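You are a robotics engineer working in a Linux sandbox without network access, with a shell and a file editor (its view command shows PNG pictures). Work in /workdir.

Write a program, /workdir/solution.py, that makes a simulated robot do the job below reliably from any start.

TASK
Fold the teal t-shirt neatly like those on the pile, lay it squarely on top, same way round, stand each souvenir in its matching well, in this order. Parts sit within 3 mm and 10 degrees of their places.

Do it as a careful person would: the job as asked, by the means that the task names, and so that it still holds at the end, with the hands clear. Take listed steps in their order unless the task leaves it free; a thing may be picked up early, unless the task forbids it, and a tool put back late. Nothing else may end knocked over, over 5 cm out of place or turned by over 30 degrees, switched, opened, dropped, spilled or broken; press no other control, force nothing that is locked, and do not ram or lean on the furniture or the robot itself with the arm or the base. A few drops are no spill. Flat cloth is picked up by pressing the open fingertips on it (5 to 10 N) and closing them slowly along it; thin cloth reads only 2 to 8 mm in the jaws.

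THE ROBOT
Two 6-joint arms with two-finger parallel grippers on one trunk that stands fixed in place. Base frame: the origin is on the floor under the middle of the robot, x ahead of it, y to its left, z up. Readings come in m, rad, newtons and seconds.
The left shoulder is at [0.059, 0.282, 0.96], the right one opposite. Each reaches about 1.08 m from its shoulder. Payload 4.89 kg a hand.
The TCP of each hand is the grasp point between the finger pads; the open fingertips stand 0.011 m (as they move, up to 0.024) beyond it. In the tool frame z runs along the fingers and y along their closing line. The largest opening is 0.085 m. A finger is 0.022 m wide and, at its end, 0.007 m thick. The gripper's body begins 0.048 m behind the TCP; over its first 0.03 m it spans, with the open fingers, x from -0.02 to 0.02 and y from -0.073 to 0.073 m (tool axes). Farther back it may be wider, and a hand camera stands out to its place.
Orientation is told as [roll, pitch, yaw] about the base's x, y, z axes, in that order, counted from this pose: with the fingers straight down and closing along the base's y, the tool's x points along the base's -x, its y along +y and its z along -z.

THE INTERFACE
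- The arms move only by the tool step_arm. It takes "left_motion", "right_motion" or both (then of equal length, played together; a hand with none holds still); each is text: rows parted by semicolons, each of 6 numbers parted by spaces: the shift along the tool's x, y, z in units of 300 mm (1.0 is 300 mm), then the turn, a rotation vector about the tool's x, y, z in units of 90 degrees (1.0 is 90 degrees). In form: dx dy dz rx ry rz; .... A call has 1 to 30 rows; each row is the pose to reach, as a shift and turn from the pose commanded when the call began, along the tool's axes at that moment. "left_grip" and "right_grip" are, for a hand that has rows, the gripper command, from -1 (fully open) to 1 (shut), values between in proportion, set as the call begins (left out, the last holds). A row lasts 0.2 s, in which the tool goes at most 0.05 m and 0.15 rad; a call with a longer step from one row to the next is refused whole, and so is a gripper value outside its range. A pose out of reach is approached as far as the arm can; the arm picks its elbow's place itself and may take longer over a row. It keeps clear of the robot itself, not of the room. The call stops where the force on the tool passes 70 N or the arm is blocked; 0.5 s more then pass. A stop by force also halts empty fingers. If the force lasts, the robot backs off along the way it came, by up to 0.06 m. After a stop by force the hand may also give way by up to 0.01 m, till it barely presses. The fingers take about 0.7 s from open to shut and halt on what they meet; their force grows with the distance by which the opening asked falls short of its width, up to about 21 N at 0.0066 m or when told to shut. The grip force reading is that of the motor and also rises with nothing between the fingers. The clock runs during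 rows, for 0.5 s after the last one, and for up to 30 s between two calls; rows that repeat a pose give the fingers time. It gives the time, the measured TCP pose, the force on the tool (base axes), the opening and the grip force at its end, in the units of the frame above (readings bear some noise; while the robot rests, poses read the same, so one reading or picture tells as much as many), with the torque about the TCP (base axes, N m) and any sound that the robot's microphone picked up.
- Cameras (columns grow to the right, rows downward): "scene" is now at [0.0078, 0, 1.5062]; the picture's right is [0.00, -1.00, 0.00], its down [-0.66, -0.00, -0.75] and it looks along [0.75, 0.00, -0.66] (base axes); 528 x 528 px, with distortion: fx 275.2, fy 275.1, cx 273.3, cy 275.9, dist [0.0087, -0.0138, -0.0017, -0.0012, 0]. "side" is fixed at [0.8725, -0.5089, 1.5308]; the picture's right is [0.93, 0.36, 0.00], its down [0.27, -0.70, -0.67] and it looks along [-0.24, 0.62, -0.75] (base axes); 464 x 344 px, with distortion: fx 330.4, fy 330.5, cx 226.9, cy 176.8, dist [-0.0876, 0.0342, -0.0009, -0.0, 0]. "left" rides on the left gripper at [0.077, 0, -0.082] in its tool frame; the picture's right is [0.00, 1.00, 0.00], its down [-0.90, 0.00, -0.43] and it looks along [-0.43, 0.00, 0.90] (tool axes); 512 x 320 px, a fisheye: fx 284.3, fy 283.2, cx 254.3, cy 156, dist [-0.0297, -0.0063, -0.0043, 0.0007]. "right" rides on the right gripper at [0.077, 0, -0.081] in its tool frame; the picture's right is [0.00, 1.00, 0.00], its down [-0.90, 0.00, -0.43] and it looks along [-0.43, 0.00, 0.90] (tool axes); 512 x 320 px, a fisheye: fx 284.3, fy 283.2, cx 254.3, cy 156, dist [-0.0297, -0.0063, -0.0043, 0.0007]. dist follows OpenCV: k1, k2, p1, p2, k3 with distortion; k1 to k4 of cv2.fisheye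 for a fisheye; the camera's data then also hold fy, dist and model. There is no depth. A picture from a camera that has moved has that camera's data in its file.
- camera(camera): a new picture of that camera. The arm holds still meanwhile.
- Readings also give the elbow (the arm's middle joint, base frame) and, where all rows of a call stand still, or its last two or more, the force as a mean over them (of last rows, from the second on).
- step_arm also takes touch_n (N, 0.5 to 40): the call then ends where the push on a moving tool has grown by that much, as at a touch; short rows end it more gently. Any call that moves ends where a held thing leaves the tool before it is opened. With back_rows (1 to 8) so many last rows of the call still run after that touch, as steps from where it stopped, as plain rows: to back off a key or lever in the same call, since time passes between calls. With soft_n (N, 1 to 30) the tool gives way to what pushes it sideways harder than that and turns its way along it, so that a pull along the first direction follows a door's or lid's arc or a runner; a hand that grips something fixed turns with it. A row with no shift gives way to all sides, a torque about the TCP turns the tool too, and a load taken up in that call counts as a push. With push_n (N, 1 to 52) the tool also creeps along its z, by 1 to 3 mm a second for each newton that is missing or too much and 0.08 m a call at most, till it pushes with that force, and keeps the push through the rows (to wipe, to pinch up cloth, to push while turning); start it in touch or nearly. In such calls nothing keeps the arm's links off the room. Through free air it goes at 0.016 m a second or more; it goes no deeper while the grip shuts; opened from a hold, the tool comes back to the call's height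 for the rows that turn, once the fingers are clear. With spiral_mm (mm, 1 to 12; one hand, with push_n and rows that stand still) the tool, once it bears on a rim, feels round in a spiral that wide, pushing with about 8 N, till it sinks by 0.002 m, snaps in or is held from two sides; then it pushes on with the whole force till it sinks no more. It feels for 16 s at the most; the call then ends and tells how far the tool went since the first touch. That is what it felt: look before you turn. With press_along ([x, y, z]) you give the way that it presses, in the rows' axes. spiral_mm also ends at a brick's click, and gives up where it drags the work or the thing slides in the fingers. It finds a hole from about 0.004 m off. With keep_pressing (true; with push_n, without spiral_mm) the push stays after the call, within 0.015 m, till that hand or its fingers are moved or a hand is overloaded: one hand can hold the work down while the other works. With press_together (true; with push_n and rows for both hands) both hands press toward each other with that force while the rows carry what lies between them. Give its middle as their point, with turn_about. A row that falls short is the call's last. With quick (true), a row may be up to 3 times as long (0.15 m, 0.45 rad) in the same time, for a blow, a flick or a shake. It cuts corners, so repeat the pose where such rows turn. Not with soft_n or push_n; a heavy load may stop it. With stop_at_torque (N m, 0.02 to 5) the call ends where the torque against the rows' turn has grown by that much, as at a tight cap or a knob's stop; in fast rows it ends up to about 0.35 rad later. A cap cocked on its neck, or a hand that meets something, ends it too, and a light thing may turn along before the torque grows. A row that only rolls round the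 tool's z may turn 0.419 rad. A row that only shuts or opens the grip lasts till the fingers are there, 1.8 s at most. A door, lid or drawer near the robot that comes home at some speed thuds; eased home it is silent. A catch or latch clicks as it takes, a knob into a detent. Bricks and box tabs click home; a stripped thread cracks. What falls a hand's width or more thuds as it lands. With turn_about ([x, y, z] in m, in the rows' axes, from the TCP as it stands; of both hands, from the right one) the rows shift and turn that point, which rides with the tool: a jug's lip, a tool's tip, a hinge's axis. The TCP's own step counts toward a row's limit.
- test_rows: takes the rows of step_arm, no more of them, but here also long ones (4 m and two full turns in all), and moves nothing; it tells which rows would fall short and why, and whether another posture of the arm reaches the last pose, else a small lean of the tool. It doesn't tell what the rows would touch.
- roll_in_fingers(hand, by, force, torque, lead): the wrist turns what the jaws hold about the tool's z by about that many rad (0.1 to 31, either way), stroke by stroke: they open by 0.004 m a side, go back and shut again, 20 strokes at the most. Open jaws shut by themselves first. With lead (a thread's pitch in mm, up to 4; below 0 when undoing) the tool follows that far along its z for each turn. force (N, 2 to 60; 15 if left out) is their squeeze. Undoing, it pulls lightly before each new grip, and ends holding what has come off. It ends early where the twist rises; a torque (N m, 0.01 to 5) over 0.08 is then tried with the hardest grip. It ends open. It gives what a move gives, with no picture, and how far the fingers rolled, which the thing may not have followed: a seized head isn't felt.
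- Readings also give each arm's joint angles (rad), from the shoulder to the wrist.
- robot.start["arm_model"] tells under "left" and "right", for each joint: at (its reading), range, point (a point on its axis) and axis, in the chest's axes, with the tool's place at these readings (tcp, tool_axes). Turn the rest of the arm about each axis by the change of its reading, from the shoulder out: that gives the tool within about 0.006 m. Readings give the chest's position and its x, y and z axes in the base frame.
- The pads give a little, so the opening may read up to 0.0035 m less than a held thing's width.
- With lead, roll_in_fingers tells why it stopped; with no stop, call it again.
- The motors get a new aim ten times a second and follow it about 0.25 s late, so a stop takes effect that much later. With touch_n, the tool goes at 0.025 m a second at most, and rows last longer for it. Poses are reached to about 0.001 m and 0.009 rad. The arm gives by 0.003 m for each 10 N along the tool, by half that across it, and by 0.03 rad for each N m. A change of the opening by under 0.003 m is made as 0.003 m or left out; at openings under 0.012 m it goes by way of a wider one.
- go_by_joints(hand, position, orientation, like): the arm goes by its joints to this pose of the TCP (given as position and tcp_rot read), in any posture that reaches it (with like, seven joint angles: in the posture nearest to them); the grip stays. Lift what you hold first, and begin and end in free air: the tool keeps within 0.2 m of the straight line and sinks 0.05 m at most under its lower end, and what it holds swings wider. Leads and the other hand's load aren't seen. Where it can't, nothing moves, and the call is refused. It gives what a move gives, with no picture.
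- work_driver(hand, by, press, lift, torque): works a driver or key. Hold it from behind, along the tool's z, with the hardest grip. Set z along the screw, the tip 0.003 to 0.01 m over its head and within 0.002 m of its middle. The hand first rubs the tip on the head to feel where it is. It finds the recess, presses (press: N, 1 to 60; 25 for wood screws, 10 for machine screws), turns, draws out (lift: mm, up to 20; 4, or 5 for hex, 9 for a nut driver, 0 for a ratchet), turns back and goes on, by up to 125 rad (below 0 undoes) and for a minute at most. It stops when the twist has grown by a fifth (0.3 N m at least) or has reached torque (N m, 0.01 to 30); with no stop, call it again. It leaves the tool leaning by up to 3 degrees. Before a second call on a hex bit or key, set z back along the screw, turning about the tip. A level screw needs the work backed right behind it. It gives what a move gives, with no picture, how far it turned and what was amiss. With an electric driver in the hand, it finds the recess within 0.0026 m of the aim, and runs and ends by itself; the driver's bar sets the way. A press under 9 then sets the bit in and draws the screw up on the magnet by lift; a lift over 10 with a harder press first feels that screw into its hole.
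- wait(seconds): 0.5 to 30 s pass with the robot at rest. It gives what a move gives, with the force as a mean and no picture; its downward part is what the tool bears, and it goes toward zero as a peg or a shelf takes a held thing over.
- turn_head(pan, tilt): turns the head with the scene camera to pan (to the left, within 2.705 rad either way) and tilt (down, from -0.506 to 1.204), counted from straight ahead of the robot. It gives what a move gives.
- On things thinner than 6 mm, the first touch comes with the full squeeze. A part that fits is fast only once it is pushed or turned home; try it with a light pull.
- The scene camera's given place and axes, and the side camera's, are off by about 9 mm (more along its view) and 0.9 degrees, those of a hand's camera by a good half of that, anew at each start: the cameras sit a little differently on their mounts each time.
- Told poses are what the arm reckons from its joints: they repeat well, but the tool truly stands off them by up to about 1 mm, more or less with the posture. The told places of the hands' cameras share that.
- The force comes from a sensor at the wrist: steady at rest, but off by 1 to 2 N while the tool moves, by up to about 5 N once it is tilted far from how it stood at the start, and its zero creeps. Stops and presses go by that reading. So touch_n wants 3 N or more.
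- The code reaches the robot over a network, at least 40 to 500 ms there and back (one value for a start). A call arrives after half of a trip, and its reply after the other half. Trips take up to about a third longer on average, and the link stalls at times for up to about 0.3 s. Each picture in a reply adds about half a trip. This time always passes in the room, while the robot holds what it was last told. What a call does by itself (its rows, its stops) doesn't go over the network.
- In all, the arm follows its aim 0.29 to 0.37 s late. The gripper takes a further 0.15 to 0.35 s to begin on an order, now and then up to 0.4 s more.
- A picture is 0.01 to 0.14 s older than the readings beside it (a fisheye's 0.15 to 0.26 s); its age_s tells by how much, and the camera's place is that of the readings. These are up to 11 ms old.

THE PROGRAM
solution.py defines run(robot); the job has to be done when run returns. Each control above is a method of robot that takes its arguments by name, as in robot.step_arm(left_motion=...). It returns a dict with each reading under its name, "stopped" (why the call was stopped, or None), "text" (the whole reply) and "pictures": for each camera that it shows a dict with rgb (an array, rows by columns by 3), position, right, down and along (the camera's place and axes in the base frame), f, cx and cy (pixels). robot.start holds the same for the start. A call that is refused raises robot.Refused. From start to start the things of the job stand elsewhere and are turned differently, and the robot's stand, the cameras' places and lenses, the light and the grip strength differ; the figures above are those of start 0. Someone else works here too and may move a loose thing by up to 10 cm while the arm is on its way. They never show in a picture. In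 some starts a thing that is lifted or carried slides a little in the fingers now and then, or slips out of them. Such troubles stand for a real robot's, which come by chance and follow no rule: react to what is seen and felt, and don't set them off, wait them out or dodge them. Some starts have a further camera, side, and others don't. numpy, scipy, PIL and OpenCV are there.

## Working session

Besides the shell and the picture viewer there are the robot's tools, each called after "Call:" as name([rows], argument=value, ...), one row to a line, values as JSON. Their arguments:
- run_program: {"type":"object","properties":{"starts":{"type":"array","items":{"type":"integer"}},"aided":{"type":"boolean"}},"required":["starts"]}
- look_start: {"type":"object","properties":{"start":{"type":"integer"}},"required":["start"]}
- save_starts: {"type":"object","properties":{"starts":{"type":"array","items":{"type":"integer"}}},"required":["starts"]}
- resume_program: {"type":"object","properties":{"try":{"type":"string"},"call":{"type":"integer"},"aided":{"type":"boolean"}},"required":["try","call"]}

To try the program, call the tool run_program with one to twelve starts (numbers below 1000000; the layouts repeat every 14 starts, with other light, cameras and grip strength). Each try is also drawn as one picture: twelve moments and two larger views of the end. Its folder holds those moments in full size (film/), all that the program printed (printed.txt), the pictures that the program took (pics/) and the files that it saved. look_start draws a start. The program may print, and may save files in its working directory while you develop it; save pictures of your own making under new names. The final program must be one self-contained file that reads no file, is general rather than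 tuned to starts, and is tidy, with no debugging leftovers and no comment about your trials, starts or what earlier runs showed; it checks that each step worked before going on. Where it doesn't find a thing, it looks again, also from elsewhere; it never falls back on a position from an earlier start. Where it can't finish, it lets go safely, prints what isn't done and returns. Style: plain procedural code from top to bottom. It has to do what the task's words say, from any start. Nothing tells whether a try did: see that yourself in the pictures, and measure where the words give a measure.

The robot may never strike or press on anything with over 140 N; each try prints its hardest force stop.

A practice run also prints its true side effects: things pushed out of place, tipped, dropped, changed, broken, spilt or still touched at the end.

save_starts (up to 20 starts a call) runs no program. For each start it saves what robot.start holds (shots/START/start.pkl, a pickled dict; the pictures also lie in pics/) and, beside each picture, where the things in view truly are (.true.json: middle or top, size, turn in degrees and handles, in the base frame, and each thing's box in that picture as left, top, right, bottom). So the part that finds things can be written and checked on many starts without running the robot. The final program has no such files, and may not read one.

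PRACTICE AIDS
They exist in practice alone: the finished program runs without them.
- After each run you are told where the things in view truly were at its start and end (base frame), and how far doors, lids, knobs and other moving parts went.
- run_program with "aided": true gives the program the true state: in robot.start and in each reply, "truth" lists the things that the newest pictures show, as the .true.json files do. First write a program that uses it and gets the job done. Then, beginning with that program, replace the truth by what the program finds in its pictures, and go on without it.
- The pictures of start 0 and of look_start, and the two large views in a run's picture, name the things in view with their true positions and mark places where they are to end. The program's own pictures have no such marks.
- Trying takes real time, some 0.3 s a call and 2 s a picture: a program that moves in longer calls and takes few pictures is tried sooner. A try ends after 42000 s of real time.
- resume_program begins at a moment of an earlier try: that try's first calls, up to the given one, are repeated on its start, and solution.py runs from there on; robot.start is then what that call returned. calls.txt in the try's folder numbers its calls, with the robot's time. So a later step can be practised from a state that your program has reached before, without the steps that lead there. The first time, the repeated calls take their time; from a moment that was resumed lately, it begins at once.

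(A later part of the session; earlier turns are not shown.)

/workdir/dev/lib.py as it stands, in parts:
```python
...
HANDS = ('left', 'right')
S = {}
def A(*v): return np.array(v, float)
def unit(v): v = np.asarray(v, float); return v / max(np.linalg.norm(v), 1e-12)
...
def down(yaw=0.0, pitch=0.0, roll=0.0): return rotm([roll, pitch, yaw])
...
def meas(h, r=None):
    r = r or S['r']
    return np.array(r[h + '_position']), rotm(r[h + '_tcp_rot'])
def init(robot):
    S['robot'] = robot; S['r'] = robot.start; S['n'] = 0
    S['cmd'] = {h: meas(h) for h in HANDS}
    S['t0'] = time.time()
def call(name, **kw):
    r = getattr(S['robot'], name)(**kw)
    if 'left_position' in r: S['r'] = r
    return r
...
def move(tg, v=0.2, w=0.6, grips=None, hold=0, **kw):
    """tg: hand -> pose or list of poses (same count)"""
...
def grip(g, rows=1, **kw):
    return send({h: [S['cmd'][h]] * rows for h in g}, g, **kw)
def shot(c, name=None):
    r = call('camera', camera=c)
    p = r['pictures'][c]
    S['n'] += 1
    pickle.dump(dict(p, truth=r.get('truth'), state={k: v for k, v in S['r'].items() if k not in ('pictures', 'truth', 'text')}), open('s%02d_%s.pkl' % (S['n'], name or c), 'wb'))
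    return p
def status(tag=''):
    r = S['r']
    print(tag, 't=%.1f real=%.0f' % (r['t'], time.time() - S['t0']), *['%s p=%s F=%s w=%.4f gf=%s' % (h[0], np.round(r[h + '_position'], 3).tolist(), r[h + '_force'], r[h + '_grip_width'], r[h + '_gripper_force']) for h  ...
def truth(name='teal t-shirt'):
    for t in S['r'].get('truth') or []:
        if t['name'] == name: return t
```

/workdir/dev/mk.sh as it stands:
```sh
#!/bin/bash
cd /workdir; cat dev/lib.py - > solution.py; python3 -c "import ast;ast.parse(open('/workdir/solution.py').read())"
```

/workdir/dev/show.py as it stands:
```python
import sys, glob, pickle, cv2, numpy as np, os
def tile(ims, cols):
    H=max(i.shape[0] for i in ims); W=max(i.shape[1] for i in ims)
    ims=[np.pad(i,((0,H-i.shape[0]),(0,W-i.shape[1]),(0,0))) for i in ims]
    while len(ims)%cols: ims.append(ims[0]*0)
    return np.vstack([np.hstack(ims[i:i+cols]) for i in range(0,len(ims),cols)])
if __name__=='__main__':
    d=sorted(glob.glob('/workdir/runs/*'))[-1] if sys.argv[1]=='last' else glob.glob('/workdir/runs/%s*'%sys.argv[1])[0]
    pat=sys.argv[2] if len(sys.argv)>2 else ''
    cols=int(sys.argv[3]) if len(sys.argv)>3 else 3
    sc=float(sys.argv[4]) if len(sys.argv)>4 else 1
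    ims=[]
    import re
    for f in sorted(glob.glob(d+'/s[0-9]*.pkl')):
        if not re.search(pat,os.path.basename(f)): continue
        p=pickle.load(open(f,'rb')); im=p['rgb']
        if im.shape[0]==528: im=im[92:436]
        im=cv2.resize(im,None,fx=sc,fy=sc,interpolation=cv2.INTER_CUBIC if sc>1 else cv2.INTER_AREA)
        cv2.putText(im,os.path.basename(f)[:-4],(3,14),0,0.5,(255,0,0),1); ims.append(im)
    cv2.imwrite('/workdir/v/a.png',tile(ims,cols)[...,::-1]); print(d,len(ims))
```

View /workdir/v/a.png

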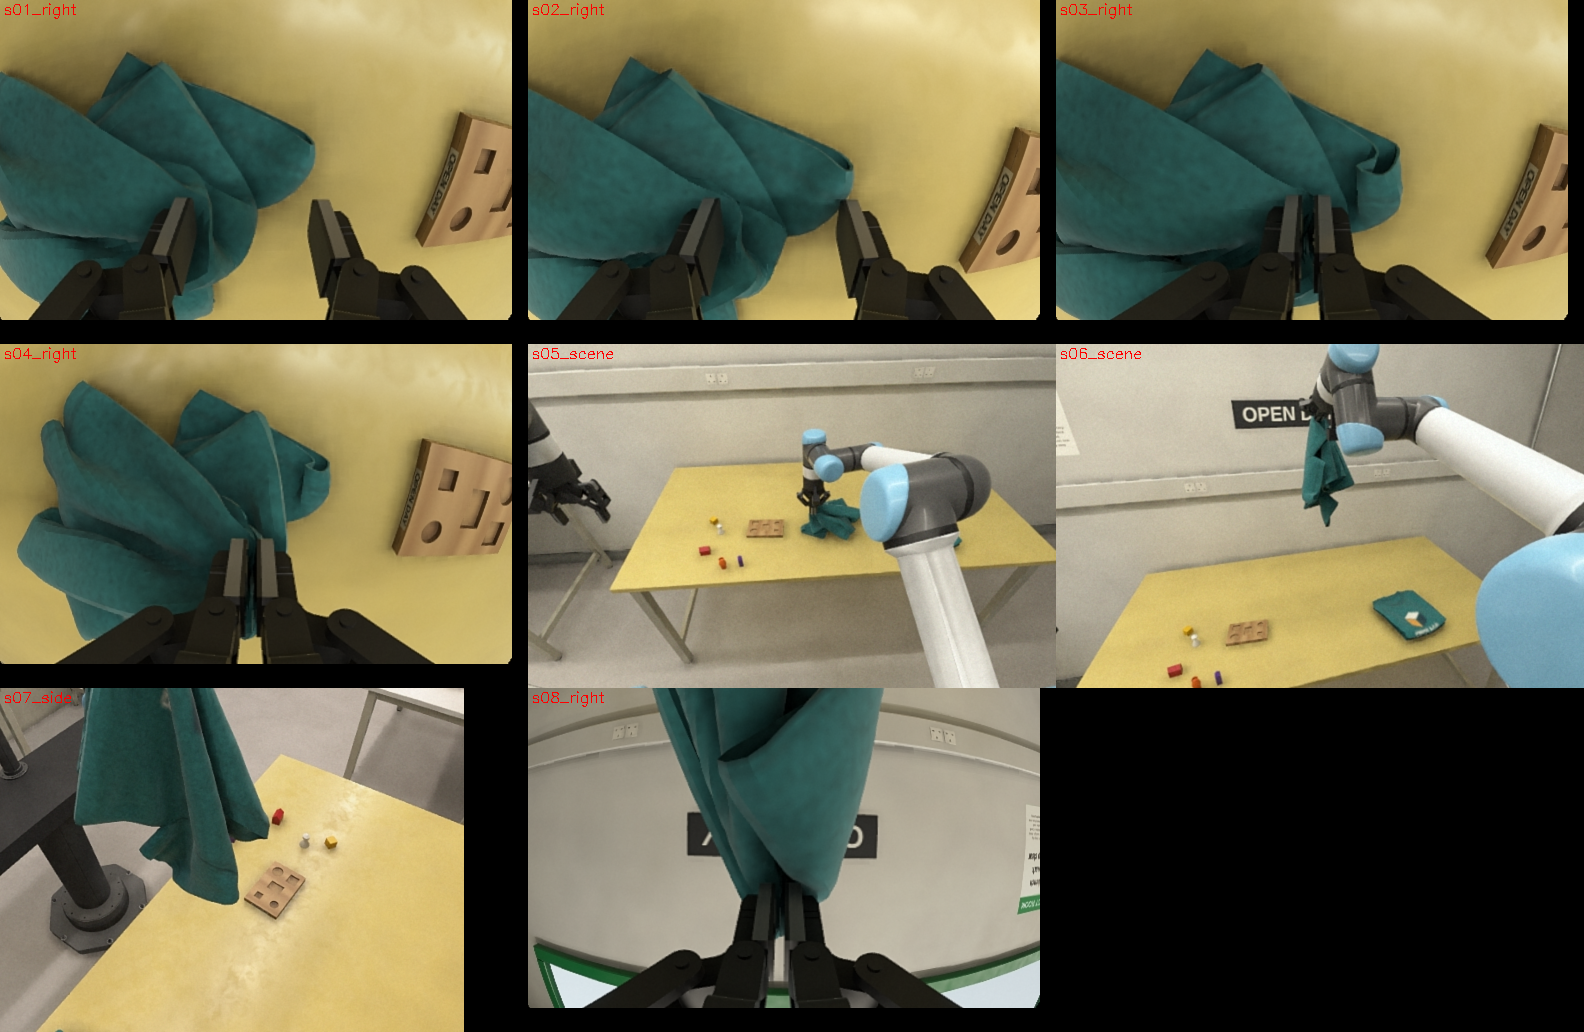

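```bash
cd /workdir; cat >> dev/lib.py <<'EOF'

# ---- kinematics
def ik(h, p, R):
    """returns dict(reach, q) for the elbow-up posture"""
    s = -1 if h == 'left' else 1
    z = R[:, 2]
    W = np.asarray(p) - 0.242 * z - A(0.06, -0.42 * s, 0.96)
    r = np.hypot(W[0], W[1])
    th = np.arctan2(W[1], W[0]) - np.arcsin(np.clip(s * 0.134 / r, -1, 1))
    u, v = A(np.cos(th), np.sin(th), 0), A(-np.sin(th), np.cos(th), 0)
    a = unit(np.cross(z, v))
    W1 = W - 0.1 * a
    x, y = W1 @ u, W1[2]
    d = np.hypot(x, y)
    q3 = np.arccos(np.clip((d * d - 0.425 ** 2 - 0.392 ** 2) / (2 * 0.425 * 0.392), -1, 1))
    q2 = np.arctan2(x, y) - np.arctan2(0.392 * np.sin(q3), 0.425 + 0.392 * np.cos(q3))
    q4 = q2 + q3 + np.arctan2(a[2], a @ u)
    q5 = np.arccos(np.clip(-s * z @ v, -1, 1))
    q6 = s * np.arctan2(np.cross(a, -R[:, 0]) @ z, a @ -R[:, 0])
    return d, A(s * th, q2, q3, q4, q5, q6)
# ---- cameras
def project(p, X):
    d = np.asarray(X, float) - p['position']
    x, y, z = d @ p['right'], d @ p['down'], d @ p['along']
    k = p['dist']
    if p['model'] == 'fisheye':
        r = np.maximum(np.hypot(x, y), 1e-9); t = np.arctan2(r, z); t = np.minimum(t, 1.5); t2 = t * t
        s = t * (1 + t2 * (k[0] + t2 * (k[1] + t2 * (k[2] + t2 * k[3])))) / r
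        a, b = x * s, y * s
    else:
        z = np.maximum(z, 1e-3); x = x / z; y = y / z; r2 = np.minimum(x * x + y * y, 3.0)
        s = 1 + r2 * (k[0] + r2 * (k[1] + r2 * k[4]))
        a = x * s + 2 * k[2] * x * y + k[3] * (r2 + 2 * x * x); b = y * s + k[2] * (r2 + 2 * y * y) + 2 * k[3] * x * y
    return np.stack([p['f'] * a + p['cx'], p['fy'] * b + p['cy']], -1)
def rays(p, uv):
    uv = np.asarray(uv, float).reshape(-1, 2)
    a, b = (uv[:, 0] - p['cx']) / p['f'], (uv[:, 1] - p['cy']) / p['fy']
    k = p['dist']
    if p['model'] == 'fisheye':
        rd = np.maximum(np.hypot(a, b), 1e-9); t = rd.copy()
        for _ in range(8):
            t2 = t * t; t = rd / (1 + t2 * (k[0] + t2 * (k[1] + t2 * (k[2] + t2 * k[3]))))
        c = np.c_[a / rd * np.sin(t), b / rd * np.sin(t), np.cos(t)]
    else:
        K = np.array([[p['f'], 0, p['cx']], [0, p['fy'], p['cy']], [0, 0, 1]])
        c = np.c_[cv2.undistortPoints(uv[:, None], K, np.asarray(k, float))[:, 0], np.ones(len(uv))]
        c /= np.linalg.norm(c, axis=1)[:, None]
    return c @ np.array([p['right'], p['down'], p['along']])
def onplane(p, uv, z):
    d = rays(p, uv)
    return p['position'] + d * ((z - p['position'][2]) / d[:, 2])[:, None]
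def ortho(p, box, res, z=0.745, img=None):
    """top view: rows run from far x to near x, columns from left y to right y"""
    xs = np.arange(box[1], box[0], -res); ys = np.arange(box[3], box[2], -res)
    X = np.stack(np.broadcast_arrays(xs[:, None], ys[None], z), -1)
    uv = project(p, X).astype(np.float32)
    return cv2.remap(p['rgb'] if img is None else img, uv[..., 0], uv[..., 1], cv2.INTER_LINEAR)
EOF
cat > dev/t1.py <<'EOF'
import sys; sys.path.insert(0,'/workdir/dev')
from lib import *
from show import tile
ims=[]
for s in range(14):
    st=pickle.load(open(f'/workdir/shots/{s}/start.pkl','rb'))
    if s<3:
        for h in HANDS: print(np.round(ik(h,*meas(h,st))[1],3), st[h+'_joint angles'])
    box=(0.4,1.45,-1.1,0.65); res=0.004
    im=ortho(st['pictures']['scene'],box,res,0.74)
    px=lambda x,y:(int((box[3]-y)/res),int((box[1]-x)/res))
    for x in (0.5,0.75,1.0,1.25): cv2.line(im,px(x,box[3]),px(x,box[2]),(255,255,255),1)
    for y in (-0.75,-0.5,-0.25,0,0.25): cv2.line(im,px(box[0],y),px(box[1],y),(255,255,255) if y else (0,0,255),1)
    for y in (0.42,-0.42): cv2.circle(im,px(0.06,y),int(0.92/res),(255,0,0),1)
    cv2.putText(im,str(s),(5,20),0,0.7,(255,0,0),2)
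    ims.append(im)
cv2.imwrite('/workdir/v/a.png',tile(ims,4)[...,::-1])
for f in ['pile','stand','souv']:
    r=pickle.load(open(f'/workdir/runs/003_start8/{f}.pkl','rb'))
    print(list(r))
    break
import glob
for f in sorted(glob.glob('/workdir/runs/004_start8/s0[18]*.pkl')):
    st=pickle.load(open(f,'rb'))['state']
    for h in HANDS: print(np.round(ik(h,*meas(h,st))[1],3), st[h+'_joint angles'])
EOF
python3 dev/t1.py
```

```text
[ 0.012 -0.03   1.721  1.69   1.571  0.012] [0.012, -0.03, 0.0, 1.721, 1.689, 1.571, 0.012]
[0.306 0.149 1.526 1.675 1.573 0.308] [0.307, 0.148, 0.0, 1.525, 1.674, 1.569, 0.309]
[-0.076  0.265  1.466  1.732  1.571 -0.076] [-0.077, 0.265, 0.0, 1.466, 1.731, 1.571, -0.077]
[0.092 0.021 1.656 1.677 1.571 0.094] [0.091, 0.021, 0.0, 1.656, 1.676, 1.571, 0.093]
[0.241 0.21  1.59  1.8   1.571 0.241] [0.241, 0.211, 0.0, 1.59, 1.799, 1.571, 0.241]
[-0.08  -0.037  1.973  1.936  1.573 -0.08 ] [-0.08, -0.037, 0.0, 1.972, 1.936, 1.569, -0.08]
['stopped', 'text', 'taken', 'truth', 'pictures']
[-0.378 -0.165  1.83   1.664  1.573 -0.377] [-0.377, -0.166, 0.0, 1.829, 1.663, 1.571, -0.377]
[0.228 0.957 1.043 2.    1.571 0.228] [0.229, 0.956, 0.0, 1.044, 2.0, 1.571, 0.227]
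[-0.378 -0.165  1.83   1.664  1.573 -0.377] [-0.377, -0.166, 0.0, 1.831, 1.663, 1.571, -0.377]
[0.182 0.212 1.056 2.459 1.402 0.063] [0.182, 0.211, 0.0, 1.058, 2.461, 1.74, 0.063]
```

View /workdir/v/a.png

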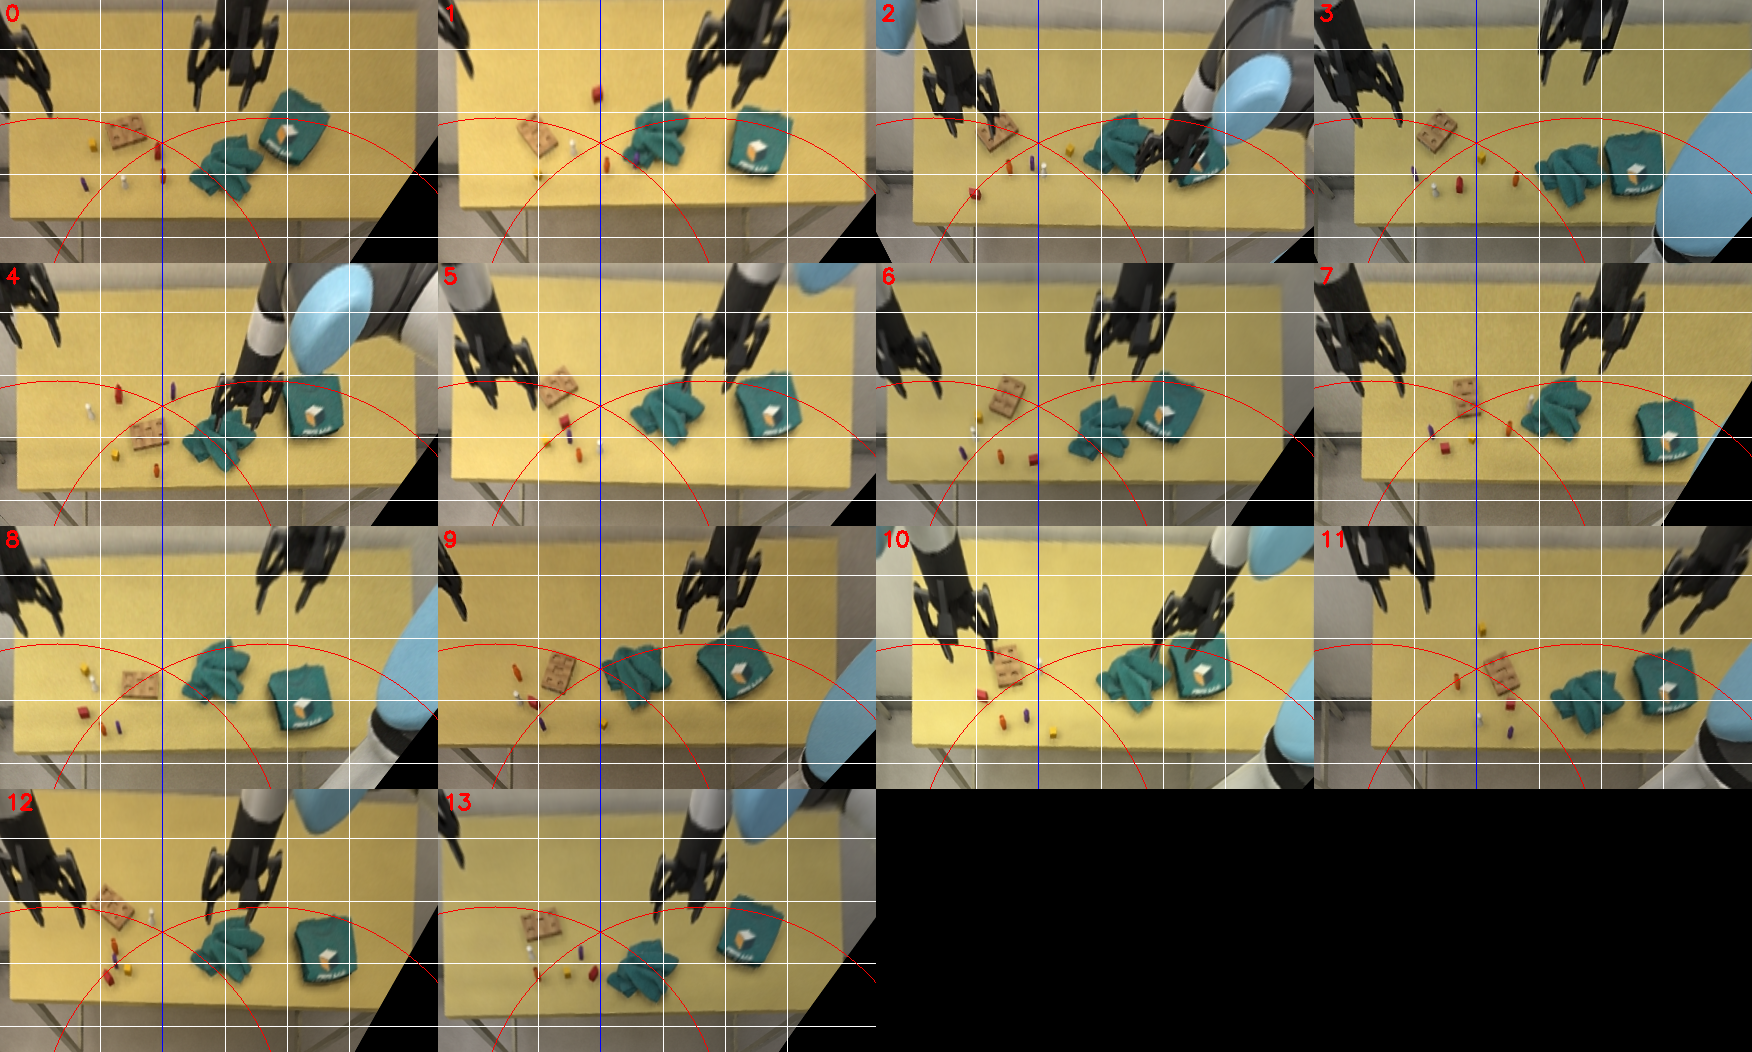

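```bash
cd /workdir; sed -i 's/q5 = np.arccos(np.clip(-s \* z @ v, -1, 1))/q5 = np.arccos(np.clip(s * z @ v, -1, 1))/' dev/lib.py
python3 - <<'EOF'
import sys; sys.path.insert(0,'/workdir/dev')
from lib import *
for h,sg in (('left',-1),('right',1)):
  for p,R in [((0.6,0,1.5),down(sg*0.7,-0.8)),((0.6,0,1.5),down(sg*0.7,-1.2)),((0.6,0,0.9),down(sg*0.8,-1.25)),((0.5,-0.1*sg,0.9),down(sg*0.8,-1.25)),((0.6,-0.3*sg,1.35),down(sg*1.0,-0.7)),((0.6,-0.2*sg,1.35),down(sg*1.57,-0.7)),((1.0,-0.2*sg,0.8),down(sg*0.5,-0.8))]:
    d,q=ik(h,A(*p),R); print(h,p,round(d,3),np.round(q,2))
EOF
dev/mk.sh <<'EOF'
SG = {'left': -1, 'right': 1}
OT = {'left': 'right', 'right': 'left'}
def corners():
    shot('scene')
    t = pickle.load(open('s%02d_scene.pkl' % S['n'], 'rb'))['truth']
    t = [x for x in t if x['name'] == 'teal t-shirt'][0]
    print('   corners', t['own_corners'], 'neck', t['neck'], 'open', t['lies_open'])
    return np.array(t['own_corners'])
def airgrab(h, idx):
    R = down(SG[h] * 0.8, -1.25)
    C = corners(); P = C[idx]
    move({h: (P - R[:, 2] * 0.14 + A(0, 0, -0.01), R)}, v=0.24, w=0.72, grips={h: 0.085})
    P = corners()[idx]; shot(h)
    move({h: (P + A(0, 0, 0.012) + R[:, 2] * 0.002, R)}, v=0.2)
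    shot(h)
    grip({h: 0}); status('grabbed'); shot(h)
def hang(h, z):
    o = OT[h]
    p, q = S['cmd'][h][0], S['cmd'][o][0]
    zz = 1.25
    move({h: (A(0.6, -0.06 * SG[h], zz), down(SG[h] * 0.8, -0.5)), o: (A(0.6, -0.2 * SG[o], zz), down(SG[o] * 0.8, -0.4))}, v=0.24)
    shot('scene')
    grip({o: 0.06})
    move({h: (A(0.6, 0, z), down(SG[h] * 0.7, -0.7)), o: (A(0.5, -0.3 * SG[o], 1.1), down(SG[o] * 0.8, -1.0))}, v=0.24, hold=3)
    status('hang')
def run(robot):
    init(robot)
    key = {0.6646: 'low', 0.629: 'hem', 0.6048: 'sleeve', 0.5083: 'hem2'}[robot.start['left_position'][0]]
    t = truth(); cc = np.array(t['centre']); c = np.array(t['own_corners'][3])
    p = cc + (c - cc) * (0.6 if key != 'hem2' else 0.0)
    R = down(0)
    move({'right': (A(p[0], p[1], 0.85), R), 'left': (A(0.5, 0.35, 1.1), down(-0.8, -1.0))}, v=0.24, w=0.72, grips={'right': 0.06})
    move({'right': (A(p[0], p[1], 0.778), R)}, v=0.15); status('down')
    grip({'right': 0}); status('closed')
    move({'right': [(A(p[0] - 0.03, p[1], 1.15), R), (A(0.6, 0, 1.42), down(0.7, -0.7))]}, v=0.24, hold=3); status('lift')
    call('turn_head', pan=0, tilt=0.5)
    C = corners()
    i = {'low': int(np.argmin(C[:, 2])), 'hem': int(np.argmin(C[:2, 2])), 'hem2': int(np.argmin(C[:2, 2])), 'sleeve': 2 + int(np.argmin(C[2:, 2]))}[key]
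    airgrab('left', i)
    hang('left', 1.55)
    C = corners(); shot('side'); shot('right')
    j = int(np.argmin(C[:, 2])) if key == 'low' else i ^ 1
    L = np.linalg.norm(C[j] - S['cmd']['left'][0]); print('L', L, i, j)
    airgrab('right', j)
    for d in (-0.03, 0.0, 0.025):
        w = (L + d) / 2
        move({'left': (A(0.62, w, 1.35), down(-1.2, -0.7)), 'right': (A(0.62, -w, 1.35), down(1.2, -0.7))}, v=0.24); status('stretch %.3f' % (2 * w))
        corners()
        if np.abs(S['r']['left_force'][1] - S['r']['right_force'][1]) > 16: break
    shot('side')
    move({'left': (A(0.62, w-0.01, 1.35), down(-1.2, -0.7)), 'right': (A(0.62, -w+0.01, 1.35), down(1.2, -0.7))}, v=0.24)
    move({h: [(A(0.9, -SG[h] * (w-0.01), 1.3), down(SG[h]*0.8, -0.9)), (A(1.0, -SG[h] * (w-0.01), 1.15), down(SG[h]*0.6, -0.9)), (A(0.8, -SG[h] * (w-0.01), 0.9), down(SG[h]*0.8, -0.6)), (A(0.6, -SG[h] * (w-0.01), 0.79), down(SG[h]*0.8, -0.3))] for h in HANDS}, v=0.24)
    call('turn_head', pan=0, tilt=0.75)
    corners(); shot('side'); status('end')
EOF
```

```text
left (0.6, 0, 1.5) 0.765 [ 0.38  0.24  0.72  1.73  1.34 -0.23]
left (0.6, 0, 1.5) 0.669 [ 0.35  0.06  1.23  2.46  1.24 -0.13]
left (0.6, 0, 0.9) 0.41 [ 0.29  0.78  2.09  4.09  1.09 -0.17]
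left (0.5, 0.1, 0.9) 0.261 [ 0.07  0.73  2.5   4.38  0.89 -0.27]
left (0.6, 0.3, 1.35) 0.65 [-0.32 -0.07  1.3   1.43  0.9  -1.25]
left (0.6, 0.2, 1.35) 0.725 [-0.13  0.17  0.96  1.02  0.88 -1.74]
left (1.0, 0.2, 0.8) 0.716 [ 0.    1.17  1.    2.91  1.22 -0.36]
right (0.6, 0, 1.5) 0.765 [ 0.38  0.24  0.72  1.73  1.34 -0.23]
right (0.6, 0, 1.5) 0.669 [ 0.35  0.06  1.23  2.46  1.24 -0.13]
right (0.6, 0, 0.9) 0.41 [ 0.29  0.78  2.09  4.09  1.09 -0.17]
right (0.5, -0.1, 0.9) 0.261 [ 0.07  0.73  2.5   4.38  0.89 -0.27]
right (0.6, -0.3, 1.35) 0.65 [-0.32 -0.07  1.3   1.43  0.9  -1.25]
right (0.6, -0.2, 1.35) 0.725 [-0.13  0.17  0.96  1.02  0.88 -1.74]
right (1.0, -0.2, 0.8) 0.716 [ 0.    1.17  1.    2.91  1.22 -0.36]
```

Call:
run_program(starts=[8,9,11,12], aided=true)

```text
start 8: the program ran to its end; ended at 46 s after 41 calls; force stops 0; side effects: od tee is still touched; picture: runs/005_start8/film.png
truly, at the start (base frame, m): teal t-shirt middle [0.85, -0.216, 0.766], its own corners (two of the hem, then the upper outer ends) [[0.805, -0.255, 0.746], [0.815, -0.202, 0.742], [0.87, -0.245, 0.741], [0.803, -0.078, 0.747]], the middle of its top edge [0.876, -0.167, 0.742], 20% lying open; souvenir stand middle [0.823, 0.086, 0.747], turned -4.0 degrees; white souvenir pawn middle [0.82, 0.266, 0.762], turned 59.0 degrees; yellow souvenir cube middle [0.883, 0.304, 0.752], turned 54.0 degrees; red souvenir house middle [0.711, 0.308, 0.758], turned -83.0 degrees; purple souvenir tower middle [0.64, 0.168, 0.767], turned 102.0 degrees; orange souvenir vase middle [0.636, 0.23, 0.763], turned 82.0 degrees; folded teal t-shirt middle [0.745, -0.529, 0.771], turned -77.0 degrees; folded teal t-shirt middle [0.758, -0.528, 0.75], turned -80.0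 degrees
truly, at the end (base frame, m): teal t-shirt middle [0.711, 0.015, 0.755], its own corners (two of the hem, then the upper outer ends) [[0.596, -0.267, 0.78], [0.786, -0.049, 0.742], [0.6, 0.267, 0.781], [0.933, -0.099, 0.744]], the middle of its top edge [0.823, 0.164, 0.755], 64% lying open; souvenir stand middle [0.823, 0.086, 0.747], turned -4.0 degrees; white souvenir pawn middle [0.82, 0.266, 0.762], turned 59.0 degrees; yellow souvenir cube middle [0.883, 0.304, 0.752], turned 54.0 degrees; red souvenir house middle [0.711, 0.308, 0.758], turned -83.0 degrees; purple souvenir tower middle [0.609, 0.162, 0.748], turned 102.0 degrees; folded teal t-shirt middle [0.745, -0.529, 0.771], turned -77.0 degrees; folded teal t-shirt middle [0.758, -0.528, 0.75], turned -80.0 degrees
'left_mean force: [-0.17, 0.67, -0.37]', 'right_mean force: [2.96, 0.02, -2.79]']
grabbed t=21.6 real=441 l p=[0.689, 0.026, 1.123] F=[-0.1, 0.8, -0.5] w=0.0031 gf=23.1 r p=[0.6, 0.0, 1.42] F=[2.8, -0.1, -2.9] w=0.0047 gf=23.0
   [25.5] None ['left_mean force: [0.11, -0.22, -0.61]', 'right_mean force: [2.13, 0.59, -2.09]']
   [27.7] None ['left hand out of reach, approached as far as the arm can: row 7 (row 7: joint 3 at its end (1 is at the shoulder); short by 0.022 m and 0.017 rad)']
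hang t=27.7 real=582 l p=[0.6, 0.005, 1.529] F=[0.8, 0.3, -1.4] w=0.0031 gf=22.9 r p=[0.5, -0.3, 1.1] F=[5.0, 0.0, -3.4] w=0.0605 gf=0.0
   corners [[0.605, -0.058, 1.013], [0.579, -0.01, 1.187], [0.599, 0.006, 1.518], [0.616, 0.046, 1.066]] neck [0.653, -0.055, 1.329] open 0.08
L 0.5194143625276453 2 0
   corners [[0.604, -0.096, 1.017], [0.583, -0.029, 1.187], [0.599, 0.005, 1.518], [0.624, 0.019, 1.063]] neck [0.66, -0.066, 1.333] open 0.08
   corners [[0.599, -0.082, 1.016], [0.578, -0.022, 1.187], [0.6, 0.006, 1.518], [0.621, 0.03, 1.064]] neck [0.653, -0.064, 1.331] open 0.08
   [34.0] None ['left_mean force: [-0.06, -0.23, -0.99]', 'right_mean force: [5.95, -0.58, -3.1]']
grabbed t=34.0 real=695 l p=[0.6, 0.005, 1.529] F=[0.0, -0.4, -1.3] w=0.0031 gf=22.4 r p=[0.601, -0.081, 1.027] F=[6.0, -0.4, -3.0] w=0.0020 gf=22.6
stretch 0.489 t=36.5 real=747 l p=[0.621, 0.245, 1.352] F=[0.2, -2.2, -1.0] w=0.0031 gf=22.7 r p=[0.619, -0.245, 1.35] F=[3.1, 0.9, -3.6] w=0.0020 gf=22.3
   corners [[0.619, -0.247, 1.339], [0.597, -0.036, 1.125], [0.621, 0.246, 1.34], [0.659, -0.102, 1.024]] neck [0.661, 0.159, 1.148] open 0.21
stretch 0.519 t=37.6 real=767 l p=[0.621, 0.26, 1.351] F=[-0.3, -2.0, -0.5] w=0.0031 gf=22.8 r p=[0.62, -0.26, 1.35] F=[3.5, 1.4, -2.8] w=0.0020 gf=22.8
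   corners [[0.619, -0.262, 1.338], [0.601, -0.033, 1.136], [0.622, 0.26, 1.34], [0.646, -0.101, 1.032]] neck [0.662, 0.162, 1.152] open 0.17
stretch 0.544 t=38.6 real=787 l p=[0.621, 0.272, 1.351] F=[0.1, -2.3, -0.6] w=0.0031 gf=23.0 r p=[0.62, -0.271, 1.35] F=[4.2, 1.4, -3.2] w=0.0020 gf=22.0
   corners [[0.619, -0.274, 1.338], [0.595, -0.029, 1.152], [0.621, 0.273, 1.34], [0.647, -0.1, 1.04]] neck [0.659, 0.164, 1.155] open 0.16
   corners [[0.596, -0.267, 0.78], [0.786, -0.049, 0.742], [0.6, 0.267, 0.781], [0.933, -0.099, 0.744]] neck [0.823, 0.164, 0.755] open 0.64
end t=46.1 real=940 l p=[0.603, 0.263, 0.791] F=[0.2, -0.1, -0.5] w=0.0031 gf=23.4 r p=[0.6, -0.262, 0.79] F=[1.8, -0.5, -1.2] w=0.0020 gf=23.2

start 9: the program ran to its end; ended at 51 s after 41 calls; force stops 0; side effects: od tee on the floor; pressed on od bench with the arm or base; picture: runs/005_start9/film.png
truly, at the start (base frame, m): teal t-shirt middle [0.826, -0.127, 0.766], its own corners (two of the hem, then the upper outer ends) [[0.766, -0.125, 0.746], [0.81, -0.094, 0.742], [0.821, -0.162, 0.741], [0.886, 0.006, 0.747]], the middle of its top edge [0.879, -0.109, 0.742], 20% lying open; souvenir stand middle [0.845, 0.183, 0.747], turned -108.0 degrees; white souvenir pawn middle [0.733, 0.337, 0.762], turned -16.0 degrees; yellow souvenir cube middle [0.638, 0.005, 0.752], turned -35.0 degrees; red souvenir house middle [0.721, 0.276, 0.758], turned -120.0 degrees; purple souvenir tower middle [0.63, 0.242, 0.767], turned 35.0 degrees; orange souvenir vase middle [0.826, 0.339, 0.763], turned -170.0 degrees; folded teal t-shirt middle [0.854, -0.488, 0.771], turned -58.0 degrees
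truly, at the end (base frame, m): teal t-shirt middle [0.553, -0.179, 0.018], its own corners (two of the hem, then the upper outer ends) [[0.528, -0.21, 0.002], [0.658, -0.293, 0.002], [0.44, -0.27, 0.012], [0.718, -0.022, 0.005]], the middle of its top edge [0.516, -0.1, 0.004], 32% lying open; souvenir stand middle [0.845, 0.183, 0.747], turned -108.0 degrees; white souvenir pawn middle [0.733, 0.337, 0.762], turned -16.0 degrees; yellow souvenir cube middle [0.638, 0.005, 0.752], turned -35.0 degrees; red souvenir house middle [0.721, 0.276, 0.758], turned -120.0 degrees; purple souvenir tower middle [0.63, 0.242, 0.767], turned 35.0 degrees; orange souvenir vase middle [0.826, 0.339, 0.763], turned -170.0 degrees
12], [0.718, -0.022, 0.005]] neck [0.516, -0.1, 0.004] open 0.32
   [44.0] None ['left hand out of reach, approached as far as the arm can: row 1 (row 1: joint 3 at its end (1 is at the shoulder); short by 0.03 m and 0.017 rad)', 'right hand out of reach, approached as far as the arm can: row 1 (row 1: joint 3 at its end (1 is at the shoulder); short by 0.013 m and 0.017 rad)', 'hardest press of base, trunk or arm so far: 206 N', 'stops so far: 1']
stretch 1.543 t=44.0 real=548 l p=[0.617, 0.673, 1.369] F=[1.8, 0.1, 0.1] w=0.0000 gf=16.8 r p=[0.612, -0.734, 1.323] F=[0.0, -0.5, 0.1] w=0.0000 gf=17.0
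   corners [[0.528, -0.21, 0.002], [0.658, -0.293, 0.002], [0.44, -0.27, 0.012], [0.718, -0.022, 0.005]] neck [0.516, -0.1, 0.004] open 0.32
   [45.5] None ['left hand out of reach, approached as far as the arm can: row 1 (row 1: joint 3 at its end (1 is at the shoulder); short by 0.033 m and 0.017 rad)', 'right hand out of reach, approached as far as the arm can: row 1 (row 1: joint 3 at its end (1 is at the shoulder); short by 0.018 m and 0.017 rad)', 'hardest press of base, trunk or arm so far: 206 N', 'stops so far: 1']
stretch 1.568 t=45.5 real=553 l p=[0.617, 0.677, 1.366] F=[1.7, 0.1, 0.2] w=0.0000 gf=17.1 r p=[0.612, -0.734, 1.323] F=[-0.1, -0.3, -0.1] w=0.0000 gf=16.7
   corners [[0.528, -0.21, 0.002], [0.658, -0.293, 0.002], [0.44, -0.27, 0.012], [0.718, -0.022, 0.005]] neck [0.516, -0.1, 0.004] open 0.32
   [47.4] None ['left hand out of reach, approached as far as the arm can: row 1 (row 1: joint 3 at its end (1 is at the shoulder); short by 0.029 m and 0.017 rad)', 'right hand out of reach, approached as far as the arm can: row 1 (row 1: joint 3 at its end (1 is at the shoulder); short by 0.015 m and 0.017 rad)', 'hardest press of base, trunk or arm so far: 206 N', 'stops so far: 1']
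   [48.5] None ['left hand out of reach, approached as far as the arm can: row 1 (row 1: joint 3 at its end (1 is at the shoulder); short by 0.023 m and 0.017 rad)', 'right hand out of reach, approached as far as the arm can: row 1 (row 1: joint 3 at its end (1 is at the shoulder); short by 0.032 m and 0.035 rad)', 'hardest press of base, trunk or arm so far: 206 N', 'stops so far: 1']
   corners [[0.528, -0.21, 0.002], [0.658, -0.293, 0.002], [0.44, -0.27, 0.012], [0.718, -0.022, 0.005]] neck [0.516, -0.1, 0.004] open 0.32
end t=49.9 real=572 l p=[0.636, 0.686, 1.359] F=[1.3, -0.7, -0.8] w=0.0000 gf=16.4 r p=[0.621, -0.736, 1.322] F=[-0.6, -0.5, 1.0] w=0.0000 gf=17.3

start 11: the program ran to its end; ended at 49 s after 41 calls; force stops 0; side effects: od tee is still touched; picture: runs/005_start11/film.png
truly, at the start (base frame, m): teal t-shirt middle [0.748, -0.418, 0.766], its own corners (two of the hem, then the upper outer ends) [[0.689, -0.425, 0.746], [0.727, -0.387, 0.742], [0.749, -0.453, 0.741], [0.787, -0.277, 0.747]], the middle of its top edge [0.798, -0.392, 0.742], 21% lying open; souvenir stand middle [0.858, -0.077, 0.747], turned 115.0 degrees; white souvenir pawn middle [0.664, 0.009, 0.762], turned -45.0 degrees; yellow souvenir cube middle [1.024, 0.005, 0.752], turned -155.0 degrees; red souvenir house middle [0.732, -0.113, 0.758], turned -95.0 degrees; purple souvenir tower middle [0.612, -0.113, 0.767], turned -46.0 degrees; orange souvenir vase middle [0.806, 0.099, 0.763], turned 23.0 degrees; folded teal t-shirt middle [0.812, -0.707, 0.771], turned -77.0 degrees
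truly, at the end (base frame, m): teal t-shirt middle [0.653, -0.038, 0.773], its own corners (two of the hem, then the upper outer ends) [[0.613, -0.248, 0.742], [0.822, -0.016, 0.743], [0.596, 0.25, 0.774], [0.598, -0.249, 0.783]], the middle of its top edge [0.699, -0.008, 0.754], 32% lying open; souvenir stand middle [0.858, -0.077, 0.747], turned 115.0 degrees; white souvenir pawn middle [0.618, 0.006, 0.762], turned -45.0 degrees; yellow souvenir cube middle [1.024, 0.005, 0.752], turned -155.0 degrees; red souvenir house middle [0.679, -0.109, 0.758], turned -87.0 degrees; purple souvenir tower middle [0.608, -0.113, 0.768], turned -46.0 degrees; orange souvenir vase middle [0.806, 0.099, 0.763], turned 23.0 degrees
11
   [19.5] None ['left_mean force: [0.72, 3.26, 3.48]', 'right_mean force: [-1.02, 0.37, 0.36]']
grabbed t=19.5 real=355 l p=[0.65, -0.006, 1.09] F=[1.0, 3.4, 3.6] w=0.0020 gf=37.8 r p=[0.599, -0.001, 1.42] F=[-1.1, 0.2, 0.4] w=0.0045 gf=38.2
   [23.9] None ['left_mean force: [0.93, 0.63, 1.08]', 'right_mean force: [-0.87, 0.45, 0.88]']
   [26.2] None ['left hand out of reach, approached as far as the arm can: row 7 (row 7: joint 3 at its end (1 is at the shoulder); short by 0.022 m and 0.017 rad)']
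hang t=26.2 real=507 l p=[0.6, 0.005, 1.529] F=[1.1, 0.6, 1.1] w=0.0020 gf=38.0 r p=[0.5, -0.3, 1.1] F=[-2.0, 0.2, 2.1] w=0.0607 gf=0.1
   corners [[0.558, -0.027, 1.01], [0.634, 0.019, 1.186], [0.601, 0.003, 1.511], [0.623, -0.041, 1.042]] neck [0.639, 0.022, 1.288] open 0.1
L 0.48932448334413015 2 3
   corners [[0.566, -0.003, 1.009], [0.633, 0.038, 1.188], [0.601, 0.003, 1.511], [0.643, -0.018, 1.041]] neck [0.639, 0.036, 1.29] open 0.09
   corners [[0.562, -0.013, 1.009], [0.633, 0.033, 1.188], [0.601, 0.004, 1.511], [0.637, -0.025, 1.041]] neck [0.638, 0.032, 1.289] open 0.1
   [34.7] None ['left_mean force: [1.11, 1.18, 1.77]', 'right_mean force: [-2.75, 0.15, 2.13]']
grabbed t=34.7 real=679 l p=[0.6, 0.005, 1.529] F=[1.1, 1.3, 1.9] w=0.0020 gf=37.2 r p=[0.638, -0.024, 1.052] F=[-2.8, 0.3, 2.0] w=0.0035 gf=37.9
stretch 0.459 t=37.5 real=748 l p=[0.619, 0.23, 1.35] F=[0.8, -0.2, 2.8] w=0.0020 gf=37.7 r p=[0.619, -0.23, 1.35] F=[-2.4, 0.8, 1.1] w=0.0035 gf=37.9
   corners [[0.63, -0.202, 1.29], [0.598, -0.032, 1.103], [0.62, 0.228, 1.333], [0.618, -0.229, 1.342]] neck [0.646, -0.014, 1.251] open 0.22
stretch 0.489 t=38.7 real=779 l p=[0.619, 0.244, 1.351] F=[1.7, 0.0, 2.2] w=0.0020 gf=38.0 r p=[0.62, -0.245, 1.35] F=[-1.9, 0.9, 0.9] w=0.0035 gf=37.5
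   corners [[0.629, -0.215, 1.289], [0.605, -0.025, 1.117], [0.62, 0.242, 1.333], [0.62, -0.244, 1.342]] neck [0.649, -0.012, 1.269] open 0.2
stretch 0.514 t=39.9 real=810 l p=[0.619, 0.257, 1.35] F=[0.4, -0.8, 2.3] w=0.0020 gf=38.2 r p=[0.62, -0.257, 1.35] F=[-1.5, 1.9, 0.7] w=0.0035 gf=37.7
   corners [[0.628, -0.229, 1.289], [0.605, -0.018, 1.127], [0.62, 0.255, 1.333], [0.62, -0.256, 1.341]] neck [0.646, -0.01, 1.28] open 0.19
   corners [[0.613, -0.248, 0.742], [0.822, -0.016, 0.743], [0.596, 0.25, 0.774], [0.598, -0.249, 0.783]] neck [0.699, -0.008, 0.754] open 0.32
end t=48.0 real=1005 l p=[0.6, 0.247, 0.791] F=[0.8, 0.4, 1.5] w=0.0020 gf=37.8 r p=[0.6, -0.247, 0.79] F=[-1.1, 0.7, 0.8] w=0.0035 gf=37.9

start 12: the program ran to its end; ended at 51 s after 41 calls; force stops 0; side effects: od tee is still touched; picture: runs/005_start12/film.png
truly, at the start (base frame, m): teal t-shirt middle [0.767, -0.253, 0.766], its own corners (two of the hem, then the upper outer ends) [[0.714, -0.283, 0.746], [0.735, -0.233, 0.742], [0.78, -0.285, 0.741], [0.748, -0.108, 0.747]], the middle of its top edge [0.802, -0.21, 0.742], 20% lying open; souvenir stand middle [0.92, 0.2, 0.747], turned -39.0 degrees; white souvenir pawn middle [0.876, 0.046, 0.762], turned -68.0 degrees; yellow souvenir cube middle [0.681, 0.136, 0.752], turned -98.0 degrees; red souvenir house middle [0.647, 0.21, 0.758], turned -144.0 degrees; purple souvenir tower middle [0.702, 0.182, 0.767], turned -83.0 degrees; orange souvenir vase middle [0.755, 0.185, 0.763], turned 159.0 degrees
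truly, at the end (base frame, m): teal t-shirt middle [0.668, -0.106, 0.762], its own corners (two of the hem, then the upper outer ends) [[0.6, 0.153, 0.779], [0.601, -0.149, 0.764], [0.67, -0.207, 0.741], [0.858, -0.088, 0.741]], the middle of its top edge [0.726, -0.125, 0.742], 35% lying open; souvenir stand middle [0.92, 0.2, 0.747], turned -39.0 degrees; white souvenir pawn middle [0.876, 0.046, 0.762], turned -68.0 degrees; yellow souvenir cube middle [0.681, 0.136, 0.752], turned -98.0 degrees; red souvenir house middle [0.647, 0.21, 0.758], turned -144.0 degrees; purple souvenir tower middle [0.702, 0.182, 0.767], turned -83.0 degrees; orange souvenir vase middle [0.755, 0.185, 0.763], turned 159.0 degrees
] None ['left_mean force: [1.12, 1.86, -0.25]', 'right_mean force: [-1.39, 0.22, 0.54]']
grabbed t=21.2 real=467 l p=[0.561, -0.04, 1.178] F=[1.1, 1.8, -0.3] w=0.0019 gf=37.0 r p=[0.6, 0.0, 1.42] F=[-1.4, 0.2, 0.5] w=0.0079 gf=35.5
   [25.7] None ['left_mean force: [0.61, -0.82, -0.64]', 'right_mean force: [-0.59, 1.4, 0.58]']
   [27.9] None ['left hand out of reach, approached as far as the arm can: row 7 (row 7: joint 3 at its end (1 is at the shoulder); short by 0.022 m and 0.017 rad)']
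hang t=27.9 real=611 l p=[0.6, 0.005, 1.529] F=[1.1, 0.4, -0.5] w=0.0019 gf=37.1 r p=[0.5, -0.3, 1.1] F=[-2.4, 0.1, 0.9] w=0.0604 gf=0.0
   corners [[0.602, 0.003, 1.518], [0.614, 0.043, 1.227], [0.57, -0.002, 0.987], [0.636, -0.055, 1.187]] neck [0.666, -0.039, 1.078] open 0.09
L 0.3043301003844344 0 1
   corners [[0.602, 0.003, 1.518], [0.615, 0.031, 1.226], [0.564, -0.03, 0.987], [0.639, -0.065, 1.189]] neck [0.669, -0.049, 1.079] open 0.09
   corners [[0.602, 0.003, 1.518], [0.616, 0.042, 1.227], [0.566, -0.005, 0.987], [0.635, -0.056, 1.188]] neck [0.667, -0.04, 1.079] open 0.09
   [38.1] None ['left_mean force: [0.57, 0.83, -0.25]', 'right_mean force: [-3.54, 0.11, 2.02]']
grabbed t=38.1 real=808 l p=[0.6, 0.005, 1.529] F=[0.8, 1.0, -0.1] w=0.0019 gf=36.7 r p=[0.617, 0.044, 1.238] F=[-3.6, 0.1, 2.2] w=0.0060 gf=15.7
stretch 0.274 t=40.4 real=867 l p=[0.62, 0.136, 1.35] F=[1.5, -0.5, 0.0] w=0.0019 gf=37.1 r p=[0.621, -0.137, 1.35] F=[-2.6, 0.8, -0.1] w=0.0060 gf=15.3
   corners [[0.621, 0.133, 1.339], [0.623, -0.122, 1.328], [0.569, -0.234, 1.129], [0.687, -0.071, 1.101]] neck [0.607, -0.082, 1.17] open 0.16
stretch 0.304 t=41.4 real=888 l p=[0.62, 0.151, 1.35] F=[1.0, -0.6, -0.4] w=0.0019 gf=36.8 r p=[0.62, -0.152, 1.35] F=[-1.9, 0.8, 0.1] w=0.0060 gf=15.6
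   corners [[0.621, 0.149, 1.339], [0.623, -0.137, 1.327], [0.581, -0.236, 1.128], [0.647, -0.077, 1.095]] neck [0.594, -0.1, 1.172] open 0.16
stretch 0.329 t=42.5 real=910 l p=[0.62, 0.164, 1.35] F=[1.1, -1.7, 0.4] w=0.0019 gf=36.9 r p=[0.62, -0.165, 1.349] F=[-2.5, 1.7, 0.3] w=0.0060 gf=15.5
   corners [[0.621, 0.161, 1.339], [0.623, -0.15, 1.327], [0.574, -0.241, 1.134], [0.647, -0.065, 1.099]] neck [0.594, -0.121, 1.171] open 0.17
   corners [[0.6, 0.153, 0.779], [0.601, -0.149, 0.764], [0.67, -0.207, 0.741], [0.858, -0.088, 0.741]] neck [0.726, -0.125, 0.742] open 0.35
end t=50.2 real=1087 l p=[0.6, 0.153, 0.79] F=[-0.3, -0.6, 0.7] w=0.0019 gf=37.2 r p=[0.6, -0.155, 0.79] F=[-0.1, 0.4, 0.7] w=0.0060 gf=14.8
```

```bash
cd /workdir; ls runs
```

```text
002_start8
003_start8
004_start8
005_start11
005_start12
005_start8
005_start9
```

```bash
cd /workdir; ls runs/005_start8/*.pkl | xargs -n1 basename | tr '\n' ' '; python3 dev/show.py 005_start8 's(01|04|05|06|07|08|09|13|14|15|18|19|20|21)' 4 0.9; head -12 runs/005_start9/printed.txt | cut -c1-220
```

```text
s01_scene.pkl s02_scene.pkl s03_scene.pkl s04_left.pkl s05_left.pkl s06_left.pkl s07_scene.pkl s08_scene.pkl s09_side.pkl s10_right.pkl s11_scene.pkl s12_scene.pkl s13_right.pkl s14_right.pkl s15_right.pkl s16_scene.pkl s17_scene.pkl s18_scene.pkl s19_side.pkl s20_scene.pkl s21_side.pkl /workdir/runs/005_start8 14
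down t=6.0 real=55 l p=[0.5, 0.349, 1.1] F=[1.2, 0.0, -0.3] w=0.0851 gf=0.1 r p=[0.862, -0.047, 0.778] F=[-0.2, 0.3, 1.7] w=0.0605 gf=1.0
   [8.8] None ['left_mean force: [1.64, -0.04, -0.21]', 'right_mean force: [-0.32, 0.42, 2.15]']
closed t=8.8 real=128 l p=[0.5, 0.349, 1.1] F=[1.5, -0.3, -0.2] w=0.0851 gf=0.0 r p=[0.862, -0.047, 0.778] F=[-0.5, 0.7, 2.2] w=0.0048 gf=21.0
   [10.9] None ['right hand out of reach, approached as far as the arm can: row 6 (row 6: joint 3 at its end (1 is at the shoulder); short by 0.022 m and 0.0 rad)']
lift t=10.9 real=177 l p=[0.5, 0.349, 1.1] F=[1.6, 0.0, -0.3] w=0.0851 gf=0.1 r p=[0.841, -0.048, 1.034] F=[-0.2, -0.1, -1.1] w=0.0048 gf=20.2
   corners [[0.764, -0.052, 0.861], [0.753, -0.051, 0.775], [0.826, -0.108, 0.741], [0.804, 0.007, 0.783]] neck [0.864, -0.02, 0.75] open 0.12
   corners [[0.765, -0.051, 0.861], [0.755, -0.052, 0.774], [0.826, -0.108, 0.741], [0.807, 0.011, 0.783]] neck [0.864, -0.02, 0.75] open 0.13
   corners [[0.765, -0.051, 0.861], [0.755, -0.051, 0.775], [0.826, -0.108, 0.741], [0.806, 0.009, 0.784]] neck [0.864, -0.019, 0.751] open 0.13
   [18.8] stopped in row 4 (left hand): the arm was blocked (forearm on something outside); the commanded pose is now the measured one ['the left forearm leant on something, up to 223 N', 'hardest press of base, trunk or
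   [21.5] None ['left_mean force: [1.99, 0.37, -0.35]', 'right_mean force: [0.19, 0.28, -0.46]', 'hardest press of base, trunk or arm so far: 206 N', 'stops so far: 1']
grabbed t=21.5 real=348 l p=[0.686, 0.016, 0.804] F=[2.1, 0.6, -0.4] w=0.0000 gf=17.1 r p=[0.842, -0.049, 1.033] F=[0.0, 0.1, -0.5] w=0.0048 gf=20.5
   [25.0] None ['hardest press of base, trunk or arm so far: 206 N', 'stops so far: 1']
```

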